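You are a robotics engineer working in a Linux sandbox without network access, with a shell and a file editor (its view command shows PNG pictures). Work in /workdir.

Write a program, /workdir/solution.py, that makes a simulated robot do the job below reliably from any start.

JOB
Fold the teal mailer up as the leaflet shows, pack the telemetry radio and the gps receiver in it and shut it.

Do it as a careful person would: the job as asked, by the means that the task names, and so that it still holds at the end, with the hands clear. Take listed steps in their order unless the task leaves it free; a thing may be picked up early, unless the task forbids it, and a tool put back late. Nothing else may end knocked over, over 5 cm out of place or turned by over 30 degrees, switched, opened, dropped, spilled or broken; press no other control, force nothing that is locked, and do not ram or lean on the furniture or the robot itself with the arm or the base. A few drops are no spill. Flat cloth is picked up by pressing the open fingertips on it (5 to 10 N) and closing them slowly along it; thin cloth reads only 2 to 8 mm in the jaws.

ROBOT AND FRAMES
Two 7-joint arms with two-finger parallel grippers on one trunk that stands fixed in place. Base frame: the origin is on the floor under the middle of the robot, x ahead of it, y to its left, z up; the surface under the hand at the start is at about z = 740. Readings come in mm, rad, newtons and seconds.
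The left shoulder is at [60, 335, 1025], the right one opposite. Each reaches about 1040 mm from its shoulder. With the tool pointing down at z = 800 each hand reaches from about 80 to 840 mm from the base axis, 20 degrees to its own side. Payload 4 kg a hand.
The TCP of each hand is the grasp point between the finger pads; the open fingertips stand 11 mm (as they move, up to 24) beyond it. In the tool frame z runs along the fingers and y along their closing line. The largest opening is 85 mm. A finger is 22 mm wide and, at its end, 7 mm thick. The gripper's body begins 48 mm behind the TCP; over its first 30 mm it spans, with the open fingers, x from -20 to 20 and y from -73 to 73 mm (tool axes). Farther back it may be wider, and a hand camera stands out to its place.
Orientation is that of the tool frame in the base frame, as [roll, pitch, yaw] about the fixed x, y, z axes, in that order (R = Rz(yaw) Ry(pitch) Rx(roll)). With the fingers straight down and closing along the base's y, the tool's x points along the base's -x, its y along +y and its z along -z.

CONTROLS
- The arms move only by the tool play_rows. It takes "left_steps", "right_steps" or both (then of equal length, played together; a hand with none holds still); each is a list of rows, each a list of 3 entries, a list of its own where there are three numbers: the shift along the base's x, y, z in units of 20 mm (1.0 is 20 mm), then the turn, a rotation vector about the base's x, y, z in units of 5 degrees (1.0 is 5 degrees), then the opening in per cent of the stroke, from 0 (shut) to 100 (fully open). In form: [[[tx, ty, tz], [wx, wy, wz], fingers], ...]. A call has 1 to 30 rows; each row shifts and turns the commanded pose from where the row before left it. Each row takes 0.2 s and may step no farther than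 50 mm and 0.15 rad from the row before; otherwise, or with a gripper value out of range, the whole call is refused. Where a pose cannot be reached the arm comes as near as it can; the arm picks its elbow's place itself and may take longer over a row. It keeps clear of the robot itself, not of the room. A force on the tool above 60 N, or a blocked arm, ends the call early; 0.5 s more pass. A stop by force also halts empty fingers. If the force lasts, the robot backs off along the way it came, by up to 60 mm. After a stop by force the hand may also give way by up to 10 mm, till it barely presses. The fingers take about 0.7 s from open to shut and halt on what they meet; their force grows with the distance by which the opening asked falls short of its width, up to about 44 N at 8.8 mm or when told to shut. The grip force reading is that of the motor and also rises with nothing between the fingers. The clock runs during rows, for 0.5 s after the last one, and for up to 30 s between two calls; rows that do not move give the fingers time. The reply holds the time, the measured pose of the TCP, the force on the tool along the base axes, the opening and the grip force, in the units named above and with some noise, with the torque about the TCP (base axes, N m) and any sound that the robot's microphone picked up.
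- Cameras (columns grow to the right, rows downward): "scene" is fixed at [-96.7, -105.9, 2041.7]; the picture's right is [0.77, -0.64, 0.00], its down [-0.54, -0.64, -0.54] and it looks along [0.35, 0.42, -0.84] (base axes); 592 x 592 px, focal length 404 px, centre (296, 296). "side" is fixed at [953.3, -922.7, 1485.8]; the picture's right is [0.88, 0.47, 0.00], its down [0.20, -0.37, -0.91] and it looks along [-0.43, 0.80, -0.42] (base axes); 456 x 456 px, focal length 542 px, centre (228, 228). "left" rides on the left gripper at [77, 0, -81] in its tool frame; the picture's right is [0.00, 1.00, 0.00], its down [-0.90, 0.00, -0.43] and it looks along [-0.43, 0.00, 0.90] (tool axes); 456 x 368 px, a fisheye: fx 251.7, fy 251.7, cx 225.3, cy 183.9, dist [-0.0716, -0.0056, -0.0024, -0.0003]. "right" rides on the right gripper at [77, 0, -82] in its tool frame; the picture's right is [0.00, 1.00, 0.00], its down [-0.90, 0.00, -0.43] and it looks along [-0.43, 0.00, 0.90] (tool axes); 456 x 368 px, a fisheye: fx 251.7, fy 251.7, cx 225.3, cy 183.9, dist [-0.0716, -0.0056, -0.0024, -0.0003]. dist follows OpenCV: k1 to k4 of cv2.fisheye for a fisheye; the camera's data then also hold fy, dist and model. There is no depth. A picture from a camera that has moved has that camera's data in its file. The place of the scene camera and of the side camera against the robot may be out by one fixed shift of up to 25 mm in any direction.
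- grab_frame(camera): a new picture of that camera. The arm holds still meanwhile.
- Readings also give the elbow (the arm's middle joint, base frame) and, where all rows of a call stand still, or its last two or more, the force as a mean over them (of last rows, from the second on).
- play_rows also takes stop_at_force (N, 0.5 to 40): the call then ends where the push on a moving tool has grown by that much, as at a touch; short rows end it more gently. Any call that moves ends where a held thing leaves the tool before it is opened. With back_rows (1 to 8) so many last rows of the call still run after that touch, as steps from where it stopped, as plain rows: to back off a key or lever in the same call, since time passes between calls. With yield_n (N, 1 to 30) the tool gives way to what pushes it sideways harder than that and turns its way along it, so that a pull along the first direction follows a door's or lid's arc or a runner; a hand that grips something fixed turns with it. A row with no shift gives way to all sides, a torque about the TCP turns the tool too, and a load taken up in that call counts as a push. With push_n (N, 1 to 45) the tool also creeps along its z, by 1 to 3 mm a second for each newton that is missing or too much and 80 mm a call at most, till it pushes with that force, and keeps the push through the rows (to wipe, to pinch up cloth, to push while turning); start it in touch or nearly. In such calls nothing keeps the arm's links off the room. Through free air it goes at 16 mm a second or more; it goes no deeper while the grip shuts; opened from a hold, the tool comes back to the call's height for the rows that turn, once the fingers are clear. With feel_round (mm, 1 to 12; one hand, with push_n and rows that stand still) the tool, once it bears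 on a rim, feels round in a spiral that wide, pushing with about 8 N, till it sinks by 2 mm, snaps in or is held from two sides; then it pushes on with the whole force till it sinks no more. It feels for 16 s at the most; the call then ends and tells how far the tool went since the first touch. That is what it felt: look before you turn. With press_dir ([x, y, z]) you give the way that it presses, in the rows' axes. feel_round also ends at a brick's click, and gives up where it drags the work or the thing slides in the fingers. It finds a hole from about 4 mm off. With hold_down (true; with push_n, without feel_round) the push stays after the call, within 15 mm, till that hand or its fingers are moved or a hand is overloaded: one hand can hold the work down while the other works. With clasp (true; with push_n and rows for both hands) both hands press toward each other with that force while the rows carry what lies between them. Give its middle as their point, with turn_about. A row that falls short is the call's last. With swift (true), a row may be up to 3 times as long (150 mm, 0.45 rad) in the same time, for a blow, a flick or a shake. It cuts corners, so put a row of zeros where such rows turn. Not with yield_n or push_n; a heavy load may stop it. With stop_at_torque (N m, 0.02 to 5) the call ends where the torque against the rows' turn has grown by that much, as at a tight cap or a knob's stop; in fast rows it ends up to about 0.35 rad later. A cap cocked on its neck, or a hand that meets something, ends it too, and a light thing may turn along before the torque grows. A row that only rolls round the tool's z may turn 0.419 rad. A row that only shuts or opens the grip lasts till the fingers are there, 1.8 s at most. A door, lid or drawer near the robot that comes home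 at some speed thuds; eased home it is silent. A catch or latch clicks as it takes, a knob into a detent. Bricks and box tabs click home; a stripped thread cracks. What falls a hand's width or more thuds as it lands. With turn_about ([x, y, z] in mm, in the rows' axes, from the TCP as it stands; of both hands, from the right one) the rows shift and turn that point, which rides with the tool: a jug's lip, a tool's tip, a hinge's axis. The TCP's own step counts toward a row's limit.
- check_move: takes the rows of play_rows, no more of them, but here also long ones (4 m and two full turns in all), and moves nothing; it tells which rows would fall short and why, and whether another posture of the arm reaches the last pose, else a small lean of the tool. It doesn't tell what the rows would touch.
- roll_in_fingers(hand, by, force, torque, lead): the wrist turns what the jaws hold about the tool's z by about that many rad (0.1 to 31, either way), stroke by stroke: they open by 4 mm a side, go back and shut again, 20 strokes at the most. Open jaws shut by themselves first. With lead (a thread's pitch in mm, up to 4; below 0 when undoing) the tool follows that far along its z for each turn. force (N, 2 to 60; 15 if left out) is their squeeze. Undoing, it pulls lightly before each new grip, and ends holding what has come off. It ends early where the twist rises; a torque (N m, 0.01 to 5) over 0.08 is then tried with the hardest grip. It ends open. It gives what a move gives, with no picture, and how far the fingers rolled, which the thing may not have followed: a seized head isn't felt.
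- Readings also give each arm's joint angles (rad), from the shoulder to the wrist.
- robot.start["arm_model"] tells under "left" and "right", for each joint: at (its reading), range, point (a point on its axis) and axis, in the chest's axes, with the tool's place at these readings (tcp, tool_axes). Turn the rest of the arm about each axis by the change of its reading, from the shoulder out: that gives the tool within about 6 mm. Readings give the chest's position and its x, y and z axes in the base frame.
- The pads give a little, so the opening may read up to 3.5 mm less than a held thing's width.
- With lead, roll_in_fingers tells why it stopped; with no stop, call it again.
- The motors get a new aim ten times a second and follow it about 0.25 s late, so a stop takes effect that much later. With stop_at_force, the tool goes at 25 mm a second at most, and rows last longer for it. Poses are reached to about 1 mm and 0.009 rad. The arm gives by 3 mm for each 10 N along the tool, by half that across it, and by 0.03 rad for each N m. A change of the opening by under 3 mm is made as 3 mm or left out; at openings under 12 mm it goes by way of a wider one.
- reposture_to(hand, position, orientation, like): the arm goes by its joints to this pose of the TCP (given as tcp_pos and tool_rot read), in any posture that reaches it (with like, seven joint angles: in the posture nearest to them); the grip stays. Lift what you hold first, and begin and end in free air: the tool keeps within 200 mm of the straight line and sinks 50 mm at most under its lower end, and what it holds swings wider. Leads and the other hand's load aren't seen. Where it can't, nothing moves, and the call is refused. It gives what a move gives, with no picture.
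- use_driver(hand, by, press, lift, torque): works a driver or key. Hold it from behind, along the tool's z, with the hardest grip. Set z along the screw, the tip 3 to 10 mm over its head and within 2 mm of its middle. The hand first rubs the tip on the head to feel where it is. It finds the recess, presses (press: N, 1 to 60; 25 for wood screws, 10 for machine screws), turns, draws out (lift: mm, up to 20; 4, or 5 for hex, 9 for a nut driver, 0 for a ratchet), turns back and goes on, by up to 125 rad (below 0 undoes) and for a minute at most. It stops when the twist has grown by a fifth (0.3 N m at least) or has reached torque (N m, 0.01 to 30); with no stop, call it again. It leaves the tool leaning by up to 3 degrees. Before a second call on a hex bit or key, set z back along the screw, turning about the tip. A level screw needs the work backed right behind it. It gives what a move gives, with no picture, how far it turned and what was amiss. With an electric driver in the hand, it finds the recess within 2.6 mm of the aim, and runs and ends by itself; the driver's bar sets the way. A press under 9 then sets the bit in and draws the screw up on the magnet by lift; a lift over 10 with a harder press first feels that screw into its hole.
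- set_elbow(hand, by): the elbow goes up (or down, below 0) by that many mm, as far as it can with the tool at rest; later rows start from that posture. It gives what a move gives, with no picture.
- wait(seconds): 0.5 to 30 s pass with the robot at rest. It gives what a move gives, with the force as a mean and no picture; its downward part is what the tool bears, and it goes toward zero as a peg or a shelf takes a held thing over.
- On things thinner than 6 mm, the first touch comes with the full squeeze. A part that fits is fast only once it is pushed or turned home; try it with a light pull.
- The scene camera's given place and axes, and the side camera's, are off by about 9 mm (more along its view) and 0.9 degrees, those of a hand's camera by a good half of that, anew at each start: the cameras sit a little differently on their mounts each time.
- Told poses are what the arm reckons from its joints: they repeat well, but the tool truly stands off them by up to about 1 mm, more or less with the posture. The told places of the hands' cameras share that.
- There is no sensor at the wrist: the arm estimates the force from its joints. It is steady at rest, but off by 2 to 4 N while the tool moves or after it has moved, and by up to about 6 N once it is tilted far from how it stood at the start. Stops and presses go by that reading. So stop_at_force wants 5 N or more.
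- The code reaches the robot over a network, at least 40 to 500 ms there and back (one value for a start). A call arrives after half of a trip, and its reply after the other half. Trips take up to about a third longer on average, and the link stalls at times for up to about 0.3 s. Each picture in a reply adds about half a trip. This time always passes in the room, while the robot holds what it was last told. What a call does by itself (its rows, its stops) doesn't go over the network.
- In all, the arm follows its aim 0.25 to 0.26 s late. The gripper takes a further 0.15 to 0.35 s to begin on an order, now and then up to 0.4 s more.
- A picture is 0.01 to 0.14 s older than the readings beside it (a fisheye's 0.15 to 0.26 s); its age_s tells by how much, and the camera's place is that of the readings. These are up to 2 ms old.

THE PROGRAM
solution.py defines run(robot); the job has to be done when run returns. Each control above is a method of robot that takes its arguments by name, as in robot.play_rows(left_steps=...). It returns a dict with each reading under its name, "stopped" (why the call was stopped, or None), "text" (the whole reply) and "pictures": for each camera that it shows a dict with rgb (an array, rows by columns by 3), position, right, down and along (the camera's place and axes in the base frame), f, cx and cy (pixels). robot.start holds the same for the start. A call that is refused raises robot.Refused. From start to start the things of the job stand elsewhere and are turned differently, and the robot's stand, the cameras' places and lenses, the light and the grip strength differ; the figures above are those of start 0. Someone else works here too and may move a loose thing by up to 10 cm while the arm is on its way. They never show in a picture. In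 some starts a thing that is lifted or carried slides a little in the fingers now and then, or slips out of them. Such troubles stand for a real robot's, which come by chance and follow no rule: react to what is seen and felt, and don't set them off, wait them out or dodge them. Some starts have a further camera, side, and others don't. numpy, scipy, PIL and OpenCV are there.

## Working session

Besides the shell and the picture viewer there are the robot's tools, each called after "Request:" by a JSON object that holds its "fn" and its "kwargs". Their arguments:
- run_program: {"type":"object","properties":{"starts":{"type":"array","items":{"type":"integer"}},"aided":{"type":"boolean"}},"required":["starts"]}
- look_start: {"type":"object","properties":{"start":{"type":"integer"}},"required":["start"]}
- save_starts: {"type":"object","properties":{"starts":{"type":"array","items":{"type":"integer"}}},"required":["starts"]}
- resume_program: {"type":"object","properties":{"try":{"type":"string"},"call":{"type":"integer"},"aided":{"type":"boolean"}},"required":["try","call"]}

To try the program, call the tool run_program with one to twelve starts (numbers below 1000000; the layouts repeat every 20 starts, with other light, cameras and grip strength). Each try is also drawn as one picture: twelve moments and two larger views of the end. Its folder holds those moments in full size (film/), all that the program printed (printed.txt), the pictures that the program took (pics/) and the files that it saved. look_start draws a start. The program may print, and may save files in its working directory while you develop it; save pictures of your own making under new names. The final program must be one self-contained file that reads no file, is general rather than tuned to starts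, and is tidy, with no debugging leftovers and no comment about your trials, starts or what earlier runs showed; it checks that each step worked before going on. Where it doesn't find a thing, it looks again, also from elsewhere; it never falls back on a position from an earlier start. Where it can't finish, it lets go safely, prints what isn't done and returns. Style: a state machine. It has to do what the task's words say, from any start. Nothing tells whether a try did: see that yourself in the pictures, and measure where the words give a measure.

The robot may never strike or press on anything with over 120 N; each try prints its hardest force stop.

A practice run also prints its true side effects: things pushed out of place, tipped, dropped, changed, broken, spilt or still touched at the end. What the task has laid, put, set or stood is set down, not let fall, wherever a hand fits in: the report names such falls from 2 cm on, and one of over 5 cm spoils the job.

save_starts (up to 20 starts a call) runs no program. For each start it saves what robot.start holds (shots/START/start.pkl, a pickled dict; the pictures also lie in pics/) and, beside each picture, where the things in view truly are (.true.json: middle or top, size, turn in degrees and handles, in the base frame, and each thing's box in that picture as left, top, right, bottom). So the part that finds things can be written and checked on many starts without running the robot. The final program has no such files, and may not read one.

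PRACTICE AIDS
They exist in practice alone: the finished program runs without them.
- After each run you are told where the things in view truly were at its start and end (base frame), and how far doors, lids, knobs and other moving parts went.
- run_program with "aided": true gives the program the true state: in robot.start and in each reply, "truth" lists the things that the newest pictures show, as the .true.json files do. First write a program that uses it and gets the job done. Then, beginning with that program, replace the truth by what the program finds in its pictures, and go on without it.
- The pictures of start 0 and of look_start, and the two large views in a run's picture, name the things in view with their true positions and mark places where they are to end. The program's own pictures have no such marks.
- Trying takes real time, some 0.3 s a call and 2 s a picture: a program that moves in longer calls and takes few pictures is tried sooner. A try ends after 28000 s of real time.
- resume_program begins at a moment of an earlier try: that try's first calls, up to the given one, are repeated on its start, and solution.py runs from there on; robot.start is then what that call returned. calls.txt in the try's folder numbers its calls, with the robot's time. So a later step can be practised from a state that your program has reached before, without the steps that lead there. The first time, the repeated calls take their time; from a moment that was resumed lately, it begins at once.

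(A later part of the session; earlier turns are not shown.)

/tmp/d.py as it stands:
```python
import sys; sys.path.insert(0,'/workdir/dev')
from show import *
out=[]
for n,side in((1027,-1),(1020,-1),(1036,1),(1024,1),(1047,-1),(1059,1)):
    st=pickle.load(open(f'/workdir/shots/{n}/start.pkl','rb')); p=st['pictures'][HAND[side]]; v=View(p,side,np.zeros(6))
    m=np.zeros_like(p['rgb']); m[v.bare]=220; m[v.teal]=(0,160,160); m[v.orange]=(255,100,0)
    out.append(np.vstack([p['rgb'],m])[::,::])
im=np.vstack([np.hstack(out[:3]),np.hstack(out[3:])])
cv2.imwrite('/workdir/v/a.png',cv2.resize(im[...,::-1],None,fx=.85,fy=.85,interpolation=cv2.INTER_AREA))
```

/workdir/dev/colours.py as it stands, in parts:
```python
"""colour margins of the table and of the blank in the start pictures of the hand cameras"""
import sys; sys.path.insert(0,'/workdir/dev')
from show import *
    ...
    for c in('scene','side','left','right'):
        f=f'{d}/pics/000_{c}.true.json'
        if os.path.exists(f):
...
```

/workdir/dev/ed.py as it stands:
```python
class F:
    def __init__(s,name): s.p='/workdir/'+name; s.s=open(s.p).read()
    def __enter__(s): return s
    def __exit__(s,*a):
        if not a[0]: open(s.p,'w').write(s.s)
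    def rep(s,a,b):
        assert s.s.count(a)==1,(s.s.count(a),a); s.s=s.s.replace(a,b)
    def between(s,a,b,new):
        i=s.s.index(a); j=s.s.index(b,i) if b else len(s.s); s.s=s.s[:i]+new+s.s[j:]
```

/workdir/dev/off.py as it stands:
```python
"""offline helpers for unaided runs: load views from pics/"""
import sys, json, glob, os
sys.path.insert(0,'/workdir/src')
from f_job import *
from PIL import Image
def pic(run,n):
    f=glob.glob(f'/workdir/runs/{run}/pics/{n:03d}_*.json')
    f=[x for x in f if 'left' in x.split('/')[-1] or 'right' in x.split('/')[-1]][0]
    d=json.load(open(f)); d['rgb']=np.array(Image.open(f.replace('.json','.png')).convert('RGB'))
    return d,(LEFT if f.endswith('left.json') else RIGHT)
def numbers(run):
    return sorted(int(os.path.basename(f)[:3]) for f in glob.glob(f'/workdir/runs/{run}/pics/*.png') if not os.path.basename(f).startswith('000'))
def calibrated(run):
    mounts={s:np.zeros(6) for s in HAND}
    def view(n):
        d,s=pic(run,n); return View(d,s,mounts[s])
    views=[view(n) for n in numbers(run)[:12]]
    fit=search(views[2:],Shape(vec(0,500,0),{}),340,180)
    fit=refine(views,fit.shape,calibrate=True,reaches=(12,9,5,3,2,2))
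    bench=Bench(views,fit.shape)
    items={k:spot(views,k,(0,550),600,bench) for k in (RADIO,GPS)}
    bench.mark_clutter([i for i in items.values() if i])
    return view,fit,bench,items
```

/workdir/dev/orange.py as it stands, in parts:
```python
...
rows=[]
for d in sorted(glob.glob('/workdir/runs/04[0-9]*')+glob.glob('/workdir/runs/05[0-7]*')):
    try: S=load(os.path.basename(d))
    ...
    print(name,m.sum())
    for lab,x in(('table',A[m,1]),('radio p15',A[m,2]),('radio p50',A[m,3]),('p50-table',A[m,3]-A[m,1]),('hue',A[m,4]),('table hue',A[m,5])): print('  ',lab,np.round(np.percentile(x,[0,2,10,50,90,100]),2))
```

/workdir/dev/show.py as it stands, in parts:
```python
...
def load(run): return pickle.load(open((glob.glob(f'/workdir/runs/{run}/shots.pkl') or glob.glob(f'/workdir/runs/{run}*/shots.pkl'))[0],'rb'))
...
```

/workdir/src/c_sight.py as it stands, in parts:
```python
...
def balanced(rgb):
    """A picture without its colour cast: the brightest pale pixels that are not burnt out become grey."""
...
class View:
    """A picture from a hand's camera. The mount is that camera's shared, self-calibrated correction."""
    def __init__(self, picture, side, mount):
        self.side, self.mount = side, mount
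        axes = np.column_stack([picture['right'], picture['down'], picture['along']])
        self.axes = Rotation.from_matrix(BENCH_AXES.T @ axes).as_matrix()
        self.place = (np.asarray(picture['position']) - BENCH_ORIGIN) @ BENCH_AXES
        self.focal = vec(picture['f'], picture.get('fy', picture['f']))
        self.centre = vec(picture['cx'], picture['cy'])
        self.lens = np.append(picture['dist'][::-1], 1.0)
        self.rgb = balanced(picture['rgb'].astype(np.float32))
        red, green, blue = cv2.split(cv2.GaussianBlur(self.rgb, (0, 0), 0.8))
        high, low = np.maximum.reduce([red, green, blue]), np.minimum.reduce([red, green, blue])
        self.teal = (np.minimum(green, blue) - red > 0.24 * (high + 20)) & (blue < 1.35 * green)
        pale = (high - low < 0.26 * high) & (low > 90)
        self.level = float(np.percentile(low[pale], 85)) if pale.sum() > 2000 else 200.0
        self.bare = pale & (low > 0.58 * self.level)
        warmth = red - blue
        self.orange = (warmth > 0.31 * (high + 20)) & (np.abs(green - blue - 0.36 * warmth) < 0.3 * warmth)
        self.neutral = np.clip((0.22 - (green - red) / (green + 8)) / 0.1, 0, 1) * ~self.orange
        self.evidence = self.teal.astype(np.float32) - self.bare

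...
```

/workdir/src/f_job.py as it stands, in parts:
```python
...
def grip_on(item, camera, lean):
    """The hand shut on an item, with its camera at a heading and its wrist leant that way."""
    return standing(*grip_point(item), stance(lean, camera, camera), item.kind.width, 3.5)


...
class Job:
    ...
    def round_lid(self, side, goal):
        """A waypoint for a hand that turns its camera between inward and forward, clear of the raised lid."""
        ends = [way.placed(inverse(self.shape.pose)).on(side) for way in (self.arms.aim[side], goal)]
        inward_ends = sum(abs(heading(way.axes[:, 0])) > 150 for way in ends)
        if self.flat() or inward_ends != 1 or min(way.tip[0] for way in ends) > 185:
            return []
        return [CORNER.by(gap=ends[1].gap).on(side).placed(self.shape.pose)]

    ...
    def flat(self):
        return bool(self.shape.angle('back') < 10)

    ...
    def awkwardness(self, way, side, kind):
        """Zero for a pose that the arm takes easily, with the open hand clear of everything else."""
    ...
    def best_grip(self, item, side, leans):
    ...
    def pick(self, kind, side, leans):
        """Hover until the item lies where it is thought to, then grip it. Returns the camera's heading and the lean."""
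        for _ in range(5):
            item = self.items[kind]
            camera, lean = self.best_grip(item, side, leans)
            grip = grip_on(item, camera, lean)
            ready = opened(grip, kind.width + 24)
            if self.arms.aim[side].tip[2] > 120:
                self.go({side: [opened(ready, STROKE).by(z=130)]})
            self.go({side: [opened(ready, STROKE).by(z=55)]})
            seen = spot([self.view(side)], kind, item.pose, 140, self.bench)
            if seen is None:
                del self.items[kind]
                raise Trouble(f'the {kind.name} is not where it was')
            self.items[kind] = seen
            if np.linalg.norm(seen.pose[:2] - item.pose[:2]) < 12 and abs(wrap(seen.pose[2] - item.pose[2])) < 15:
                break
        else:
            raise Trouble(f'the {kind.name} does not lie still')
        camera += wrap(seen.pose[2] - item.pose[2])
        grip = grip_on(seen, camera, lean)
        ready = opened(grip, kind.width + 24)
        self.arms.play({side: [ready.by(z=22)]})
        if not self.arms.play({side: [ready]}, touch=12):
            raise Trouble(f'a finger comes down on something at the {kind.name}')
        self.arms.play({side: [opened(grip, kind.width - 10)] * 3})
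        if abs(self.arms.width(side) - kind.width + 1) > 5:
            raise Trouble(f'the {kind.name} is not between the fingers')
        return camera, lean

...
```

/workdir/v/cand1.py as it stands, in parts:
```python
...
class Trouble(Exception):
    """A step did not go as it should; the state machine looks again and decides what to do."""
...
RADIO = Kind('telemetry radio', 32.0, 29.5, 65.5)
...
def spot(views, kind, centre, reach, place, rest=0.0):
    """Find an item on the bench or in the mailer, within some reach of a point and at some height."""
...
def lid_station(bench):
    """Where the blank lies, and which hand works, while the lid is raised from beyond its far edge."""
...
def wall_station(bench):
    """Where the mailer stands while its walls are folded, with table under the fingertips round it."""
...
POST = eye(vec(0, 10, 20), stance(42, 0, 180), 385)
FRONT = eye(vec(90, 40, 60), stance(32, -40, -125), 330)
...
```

```bash
cd /workdir && tail -n +11 /tmp/bash_jobs.1000/0961db091744/stdout | sed -n 1,40p | cut -c1-200; echo BEFORE; cut -c1-100 /tmp/ev_before.txt | head -40; echo AFTER; cut -c1-100 /tmp/ev_after.txt | head -40
```

```text
table low    179.43 182.01 194.12 222.14 243.00 246.58 249.22   lo [[1005, 1], [1020, 1]] hi [[12, 1], [1034, 1]]
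  38 /tmp/ev_after.txt
  32 /tmp/ev_before.txt
  70 total
040_start7 t1 t1 t1 g2 g0 | 10:t0 g0 | 4:t1 g0
040_start7 t1 t1 t1 g1 g2 | 10:t0 g1 | 4:t2 g0
040_start8 g1 t1 t2 g1 | 10:t0 g1
040_start8 g1 t0 t2 g1 | 10:t0 g1
044_start10 g0 t2 g0 | 10:t1 g1
044_start10 g0 t2 g0 | 10:t0 g1
044_start12 g1 t1 g1 | 10:t1 g1
044_start12 g1 t1 g1 | 10:t1 g2
044_start13 t1 g0 t1 g2 | 10:t0 g1
044_start13 t0 g1 t1 g2 | 10:t0 g1
044_start2 t0 t2 | 10:t0 g12 | 12:t0 g2
044_start2 t1 t2 | 10:t0 g12 | 12:t0 g1
044_start4 g2 t1 g2 g2 | 10:t1 g0 | 4:t4 g1
044_start4 g2 t1 g1 g1 | 10:t1 g0 | 4:t3 g1
044_start5 g1 t3 g0 | 10:t3 g0
044_start5 g1 t2 g1 | 10:t2 g0
044_start9 t1 g2 | 10:t2 g0
044_start9 t1 g1 | 10:t2 g0
051_start111 t1 t1 g1 | 12:t1 g0
051_start111 t1 t1 g0 | 12:t1 g0
051_start114 t1 t2 t2 g1 | 12:t0 g0
051_start114 t1 t2 t1 g1 | 12:t0 g0
051_start115 t2 t2 t3 g0 | 12:t2 g1
051_start115 t2 t3 t3 g0 | 12:t1 g1
051_start117 t2 g3 t1 FALSE g1 | 12:t1 g0 | 6:tNONE gNONE
051_start117 t2 g1 t1 FALSE g0 | 12:t1 g0 | 6:tNONE gNONE
051_start119 t1 t0 t1 t1 g1 | 12:t0 g0
051_start119 t1 t0 t2 t1 g2 | 12:t0 g0
BEFORE
044_start10 #228 right walls left err(0.1,-0.4,0.2) LBE=99/93 1.5s
044_start10 #237 slide err(0.3,0.3,-0.0) LBE=99/93 1.4s
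044_start10 #282 fold ears right err(-0.1,-0.2,-0.2) LID=9/1 2.2s
044_start10 #303 roll wall right err(-0.4,0.5,0.0) LID=7/0 1.3s
044_start10 #316 pack telemetry radio err(-0.3,0.7,0.1) LID=6/0 1.3s
044_start10 #329 pack gps receiver err(-0.5,0.2,0.0) LID=8/0 1.3s
044_start11 #159 bend inner left err(-0.2,0.9,0.0) LID=8/2 1.4s
044_start11 #183 fold ears left err(-0.2,0.5,0.0) LID=9/2 2.3s
044_start11 #257 fold ears right err(0.7,1.2,-0.1) B=81/88 LID=15/3 2.1s
044_start13 #205 slide err(0.2,-0.2,0.0) LBE=99/93 1.5s
044_start13 #294 roll wall right err(0.5,-0.1,0.3) LID=7/1 1.3s
044_start13 #455 slide err(0.3,-21.3,0.0) B=67/91? LID=73/53? 1.5s
044_start13 #465 slide err(0.2,-19.4,-0.1) B=69/91? LID=71/53? 1.5s
044_start13 #485 slide err(0.8,-31.1,-0.2) B=56/91? LID=83/53? 1.5s
044_start4 #295 roll wall right err(0.7,0.7,0.0) LID=7/0 1.4s
044_start6 #150 bend front err(0.5,0.7,0.1) LID=10/4 1.6s
044_start6 #166 raise front err(0.6,0.6,0.1) LID=10/4 1.5s
044_start6 #180 bend inner right err(0.6,0.6,0.1) LID=10/4 1.5s
044_start6 #218 fold ears left err(1.0,0.5,-0.0) LID=11/4 2.4s
044_start6 #231 park telemetry radio err(1.2,0.6,0.0) LID=11/4 1.7s
044_start6 #240 slide err(1.1,0.9,0.1) LID=10/4 1.7s
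044_start6 #250 slide err(0.7,0.7,0.1) LID=10/4 1.6s
044_start6 #297 roll wall left err(1.2,-0.1,0.0) LID=11/5 1.4s
044_start6 #318 fold ears right err(0.3,0.7,-0.0) LID=14/4 2.3s
051_start116 #190 fold ears left err(0.3,-0.2,0.0) LFE=95/14 2.2s
051_start116 #256 roll wall left err(0.6,0.1,0.1) LO=8/0? LT=-4/3 LI=8/25 1.6s
051_start116 #289 roll wall left err(0.2,-0.0,0.0) LT=-4/3 1.6s
051_start116 #322 roll wall left err(0.5,-0.2,0.1) LT=-4/3 1.6s
051_start116 #355 roll wall left err(0.9,0.2,0.0) LO=8/0? LT=-4/3 LI=10/27 1.6s
051_start116 #388 roll wall left err(0.4,-0.1,0.0) LT=-4/4 1.5s
051_start117 #442 check err(-0.3,0.4,0.3) B=113/91? 2.0s
440 looks
AFTER
044_start10 #228 right walls left err(0.1,-0.4,0.2) LBE=99/93 1.6s
044_start10 #237 slide err(0.1,0.3,0.0) LBE=99/93 1.5s
044_start10 #282 fold ears right err(-0.1,-0.2,-0.1) LID=8/1 2.2s
044_start10 #303 roll wall right err(-0.4,0.6,0.1) LID=7/0 1.3s
044_start10 #316 pack telemetry radio err(-0.3,0.9,0.1) LID=6/0 1.3s
044_start10 #329 pack gps receiver err(-0.5,0.3,0.1) LID=8/0 1.3s
044_start11 #115 bend front err(-0.5,0.7,-0.1) LID=8/2 1.4s
044_start11 #131 raise front err(-0.6,0.6,0.0) LID=8/2 1.4s
044_start11 #145 bend inner right err(-0.7,0.7,0.0) LID=8/2 1.4s
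044_start11 #159 bend inner left err(-0.2,0.9,0.0) LID=9/2 1.4s
044_start11 #183 fold ears left err(-0.3,0.5,0.0) LID=9/2 2.2s
044_start11 #257 fold ears right err(0.7,1.3,-0.1) B=81/88 LID=14/3 2.1s
044_start13 #205 slide err(0.2,-0.2,0.0) LBE=99/93 1.5s
044_start13 #455 slide err(0.3,-20.8,0.0) B=68/91? LID=72/53? 1.4s
044_start13 #465 slide err(0.4,-20.3,-0.0) B=68/91? LID=72/53? 1.4s
044_start13 #485 slide err(0.7,-31.1,-0.2) B=56/91? LID=83/53? 1.3s
044_start2 #280 roll wall right err(-0.7,0.6,0.1) LID=-5/0 1.4s
044_start4 #295 roll wall right err(0.7,0.7,0.0) LID=7/0 1.5s
044_start6 #150 bend front err(0.5,0.7,0.1) LID=10/4 1.5s
044_start6 #166 raise front err(0.6,0.6,0.1) LID=10/4 1.5s
044_start6 #180 bend inner right err(0.6,0.6,0.1) LID=10/4 1.5s
044_start6 #218 fold ears left err(0.9,0.5,-0.0) LID=11/4 2.3s
044_start6 #231 park telemetry radio err(1.2,0.6,0.0) LID=10/4 1.5s
044_start6 #240 slide err(1.1,0.9,0.1) LID=10/4 1.5s
044_start6 #250 slide err(0.6,0.7,0.1) LID=10/4 1.4s
044_start6 #297 roll wall left err(1.3,-0.1,0.1) B=78/88 LID=19/5 1.3s
044_start6 #318 fold ears right err(0.3,0.7,-0.0) LID=14/4 2.2s
044_start6 #365 pack gps receiver err(0.5,0.8,-0.1) B=82/89 LID=13/2 1.4s
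051_start114 #94 raise lid err(0.5,0.8,0.1) LID=8/1 1.7s
051_start116 #190 fold ears left err(0.3,-0.2,0.0) LFE=92/14 2.6s
051_start116 #256 roll wall left err(0.7,0.1,0.2) LT=-4/3 1.6s
051_start116 #289 roll wall left err(0.1,-0.0,0.0) LT=-4/3 LI=17/26 2.0s
051_start116 #322 roll wall left err(0.5,-0.1,0.1) LT=-4/3 LI=19/27 1.8s
051_start116 #355 roll wall left err(1.2,0.1,0.1) LT=-4/3 2.0s
051_start116 #388 roll wall left err(0.5,-0.1,0.1) LT=-4/4 1.7s
051_start117 #439 shut lid err(-0.6,-2.2,-1.6)  3.9s
051_start117 #442 check err(-0.4,0.3,0.2) B=108/91? 2.7s
440 looks
```

```bash
cd /workdir && python3 - <<'EOF'
import sys; sys.path.insert(0,'dev')
from ed import F
with F('src/c_sight.py') as f:
    f.between("def balanced(rgb):","class View:",'''def balanced(rgb):
    """A picture without its colour cast: the table, where it is bright but not burnt out, becomes grey."""
    high, low = rgb.max(axis=2), rgb.min(axis=2)
    table = (high - low < 0.35 * high) & (low > 0.72 * np.percentile(low, 92)) & (high < 250)
    if table.sum() < 1000:
        return rgb
    tint = np.median(rgb[table], axis=0)
    return rgb * (tint.mean() / tint)


''')
EOF
python3 dev/colours.py; sed -i 's/for n,side in((.*/for n,side in((1027,-1),(1020,-1),(1042,1),(1048,-1),(1047,-1),(17,-1)):/' /tmp/d.py; python3 /tmp/d.py
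```

```text
156
table sat    0.00 0.01 0.01 0.03 0.07 0.11 0.16   lo [[6, -1], [1008, -1]] hi [[1012, -1], [1048, -1]]
table sat90  0.01 0.02 0.03 0.07 0.12 0.18 0.38   lo [[6, -1], [1008, -1]] hi [[16, 1], [1036, 1]]
bare share   0.84 0.89 0.96 1.00 1.00 1.00 1.00   lo [[1036, 1], [1022, 1]] hi [[1058, -1], [1058, 1]]
teal         0.24 0.38 0.39 0.40 0.41 0.42 0.42   lo [[1042, 1], [6, -1]] hi [[1009, -1], [1042, -1]]
teal10       0.11 0.34 0.36 0.37 0.39 0.39 0.39   lo [[1042, 1], [6, -1]] hi [[1047, 1], [1037, -1]]
b/g          1.01 1.03 1.05 1.08 1.11 1.12 1.12   lo [[16, -1], [2, 1]] hi [[7, 1], [1014, 1]]
teal share   0.55 0.96 0.98 0.99 0.99 1.00 1.00   lo [[1042, 1], [6, -1]] hi [[18, -1], [1022, 1]]
level        181.39 195.44 206.73 228.32 243.91 247.45 250.09   lo [[1014, -1], [1005, 1]] hi [[12, 1], [1034, 1]]
table low    180.28 183.11 195.44 223.06 242.93 247.07 249.28   lo [[1014, -1], [1000, 1]] hi [[12, 1], [1034, 1]]
```

View /workdir/v/a.png

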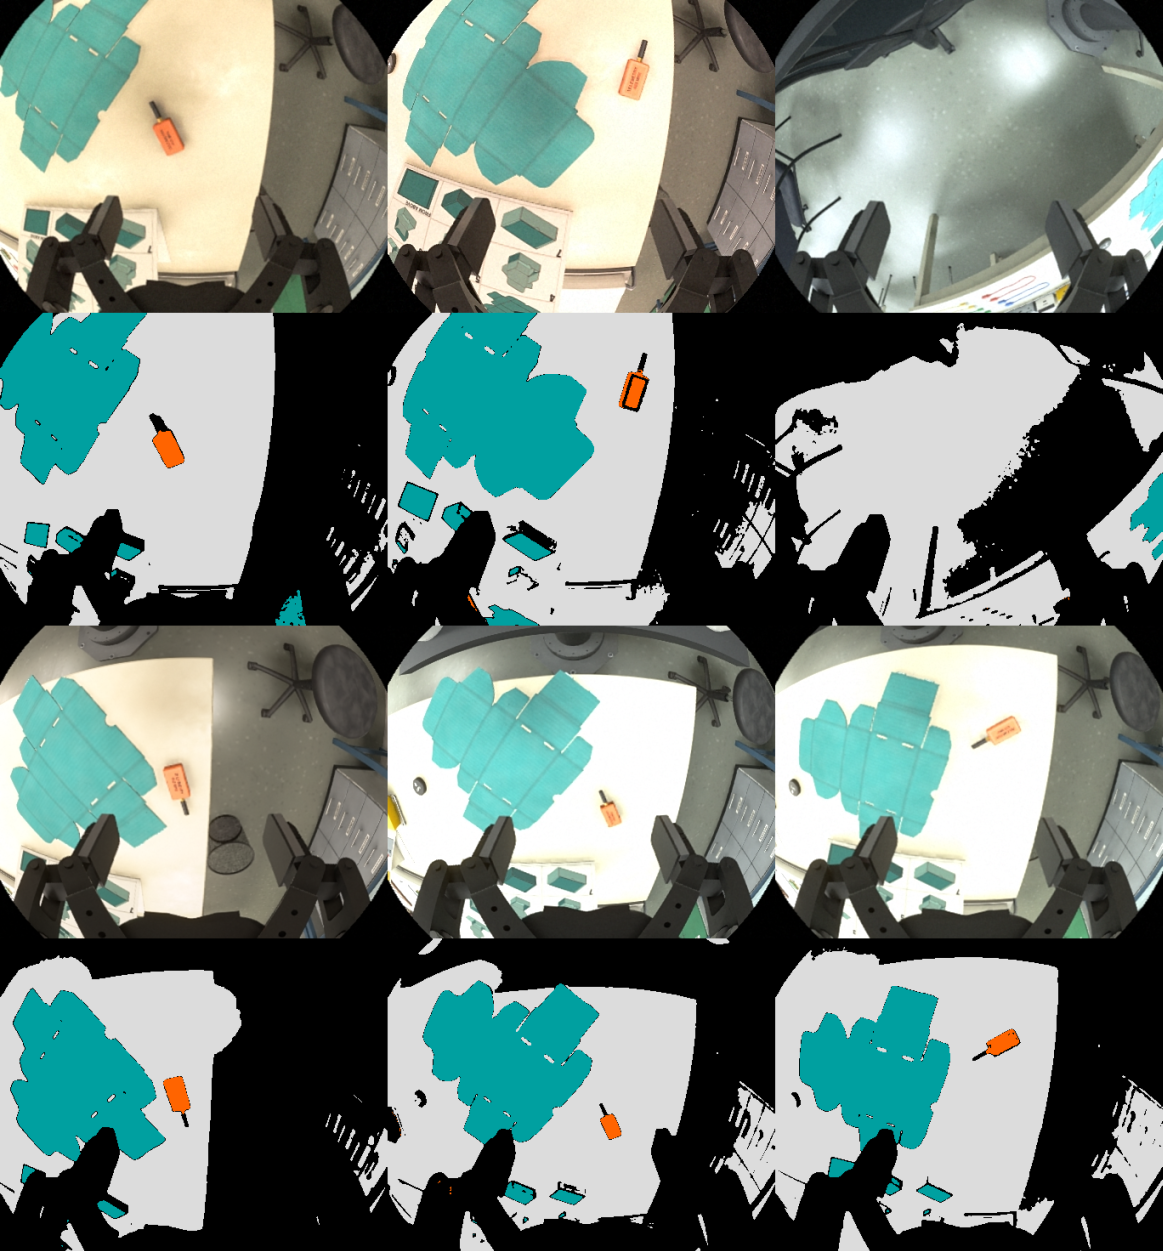

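```bash
cd /workdir && cat > dev/orange2.py <<'EOF'
"""after balancing: warmth of shadows and of the radio in hover pictures of all runs"""
import sys; sys.path.insert(0,'/workdir/dev')
from off import *
rows=[]
for d in sorted(glob.glob('/workdir/runs/04[0-9]*')+glob.glob('/workdir/runs/05[0-9]*')):
    run=os.path.basename(d)
    for f in sorted(glob.glob(d+'/pics/*.json')):
        if f.endswith('true.json') or not f.endswith(('left.json','right.json')): continue
        j=json.load(open(f))
        if not 880<j['position'][2]<930 or j['along'][2]>-.7: continue
        j['rgb']=np.array(Image.open(f.replace('.json','.png')).convert('RGB')); v=View(j,1,np.zeros(6))
        r,g,b=cv2.split(cv2.GaussianBlur(v.rgb,(0,0),1.5)); high=np.maximum.reduce([r,g,b]); w=((r-b)/(high+20))[20:230,110:350]; hue=((g-b)/np.maximum(r-b,1))[20:230,110:350]
        core=ndimage.binary_opening((w>.33)&(hue<.6),iterations=4)
        away=~ndimage.binary_dilation(core,iterations=9)&(v.rgb.min(2)[20:230,110:350]>100)
        inner=ndimage.binary_erosion(core,iterations=2)
        rows.append((run+'/'+os.path.basename(f)[:3],np.percentile(w[away],99.5),*(np.percentile(w[inner],[10,50]) if core.sum()>1500 else (np.nan,np.nan)),np.median(hue[inner]) if core.sum()>1500 else np.nan))
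A=np.array([r[1:] for r in rows]); print(len(A),np.isfinite(A[:,1]).sum())
for k,n in enumerate(('shadow','radio p10','radio p50','hue')): print(n,' '.join('%.2f'%x for x in np.nanpercentile(A[:,k],[0,2,10,50,90,98,100])),[rows[i][0] for i in np.argsort(np.nan_to_num(A[:,k]*(1 if k else -1),nan=9))[:3]])
EOF
python3 dev/orange2.py
```

```text
129 105
shadow 0.03 0.04 0.06 0.10 0.15 0.18 0.22 ['058_start205/349', '059_start213/053', '059_start210/423']
radio p10 0.40 0.45 0.48 0.53 0.57 0.58 0.58 ['059_start210/448', '040_start3/036', '059_start210/373']
radio p50 0.50 0.53 0.56 0.60 0.65 0.66 0.67 ['059_start210/448', '040_start3/036', '044_start9/319']
hue 0.27 0.28 0.29 0.31 0.33 0.33 0.33 ['040_start3/036', '040_start7/413', '040_start0/337']
```

```bash
cd /workdir && python3 - <<'EOF'
import sys; sys.path.insert(0,'dev')
from ed import F
with F('src/c_sight.py') as f:
    f.rep("warmth > 0.31 * (high + 20)","warmth > 0.28 * (high + 20)")
with F('src/f_job.py') as f:
    f.rep("""        if self.flat() or inward_ends != 1 or min(way.tip[0] for way in ends) > 185:
            return []
""","""        x, _, z = np.min([way.tip for way in ends], axis=0)
        if self.flat() or inward_ends != 1 or x > 185 or z > 280:
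            return []
""")
EOF
cat > /tmp/e.py <<'EOF'
import sys; sys.path.insert(0,'/workdir/dev')
from off import *
for run,ns,c in (('059_start214',(323,325,327,330,332),(-260,640)),('059_start210',(348,373,398,423,448),(-309,481))):
    view,fit,bench,items=calibrated(run)
    print(run,fit.edges,round(fit.share,3),[np.round(i.pose) for i in items.values()],lid_station(bench),wall_station(bench))
    for n in ns:
        s=spot([view(n)],RADIO,c,140,bench); print('  ',n,None if s is None else np.round(s.pose,1))
EOF
python3 /tmp/e.py; python3 -c "
import sys; sys.path.insert(0,'src')
from f_job import *
print(POST.tip,FRONT.tip)"
```

```text
059_start214 3990 0.987 [array([-217.,  516.,   30.]), array([354., 626.,   0.])] (1, array([120., 420.,   0.])) [  0. 505.   0.]
   323 [-246.8  639.   -19. ]
   325 [-247.   638.4  -17.6]
   327 [-245.8  637.6  -10.3]
   330 [-248.5  635.1  -21.4]
   332 [-247.   639.2  -18.6]
059_start210 2517 0.996 [array([-327.,  482.,   -3.]), array([278., 414.,   0.])] (1, array([ 20., 370.,   0.])) [  0. 495.   0.]
   348 [-329.8  481.7   -2.2]
   373 [-329.3  481.6   -2.2]
   398 [-329.5  481.7   -1.9]
   423 [-329.3  481.4   -2.1]
   448 [-328.9  481.5   -2.1]
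[192.05099185  10.         231.05956223] [191.11335907 -28.87260255 256.82513866]
```

```bash
cd /workdir && python3 - <<'EOF'
import sys; sys.path.insert(0,'dev')
from ed import F
with F('src/f_job.py') as f:
    f.rep("""        for _ in range(5):
            item = self.items[kind]
            camera, lean = self.best_grip(item, side, leans)
            grip = grip_on(item, camera, lean)
""","""        for again in range(5):
            item = self.items[kind]
            camera, lean = self.best_grip(item, side, leans)
            grip = grip_on(item, camera, lean)
            if again and self.awkwardness(grip, side, kind) > 15:
                raise Trouble(f'the {kind.name} now lies where it is hard to take')
""")
EOF
./dv ""
```

```text
(no output)
```

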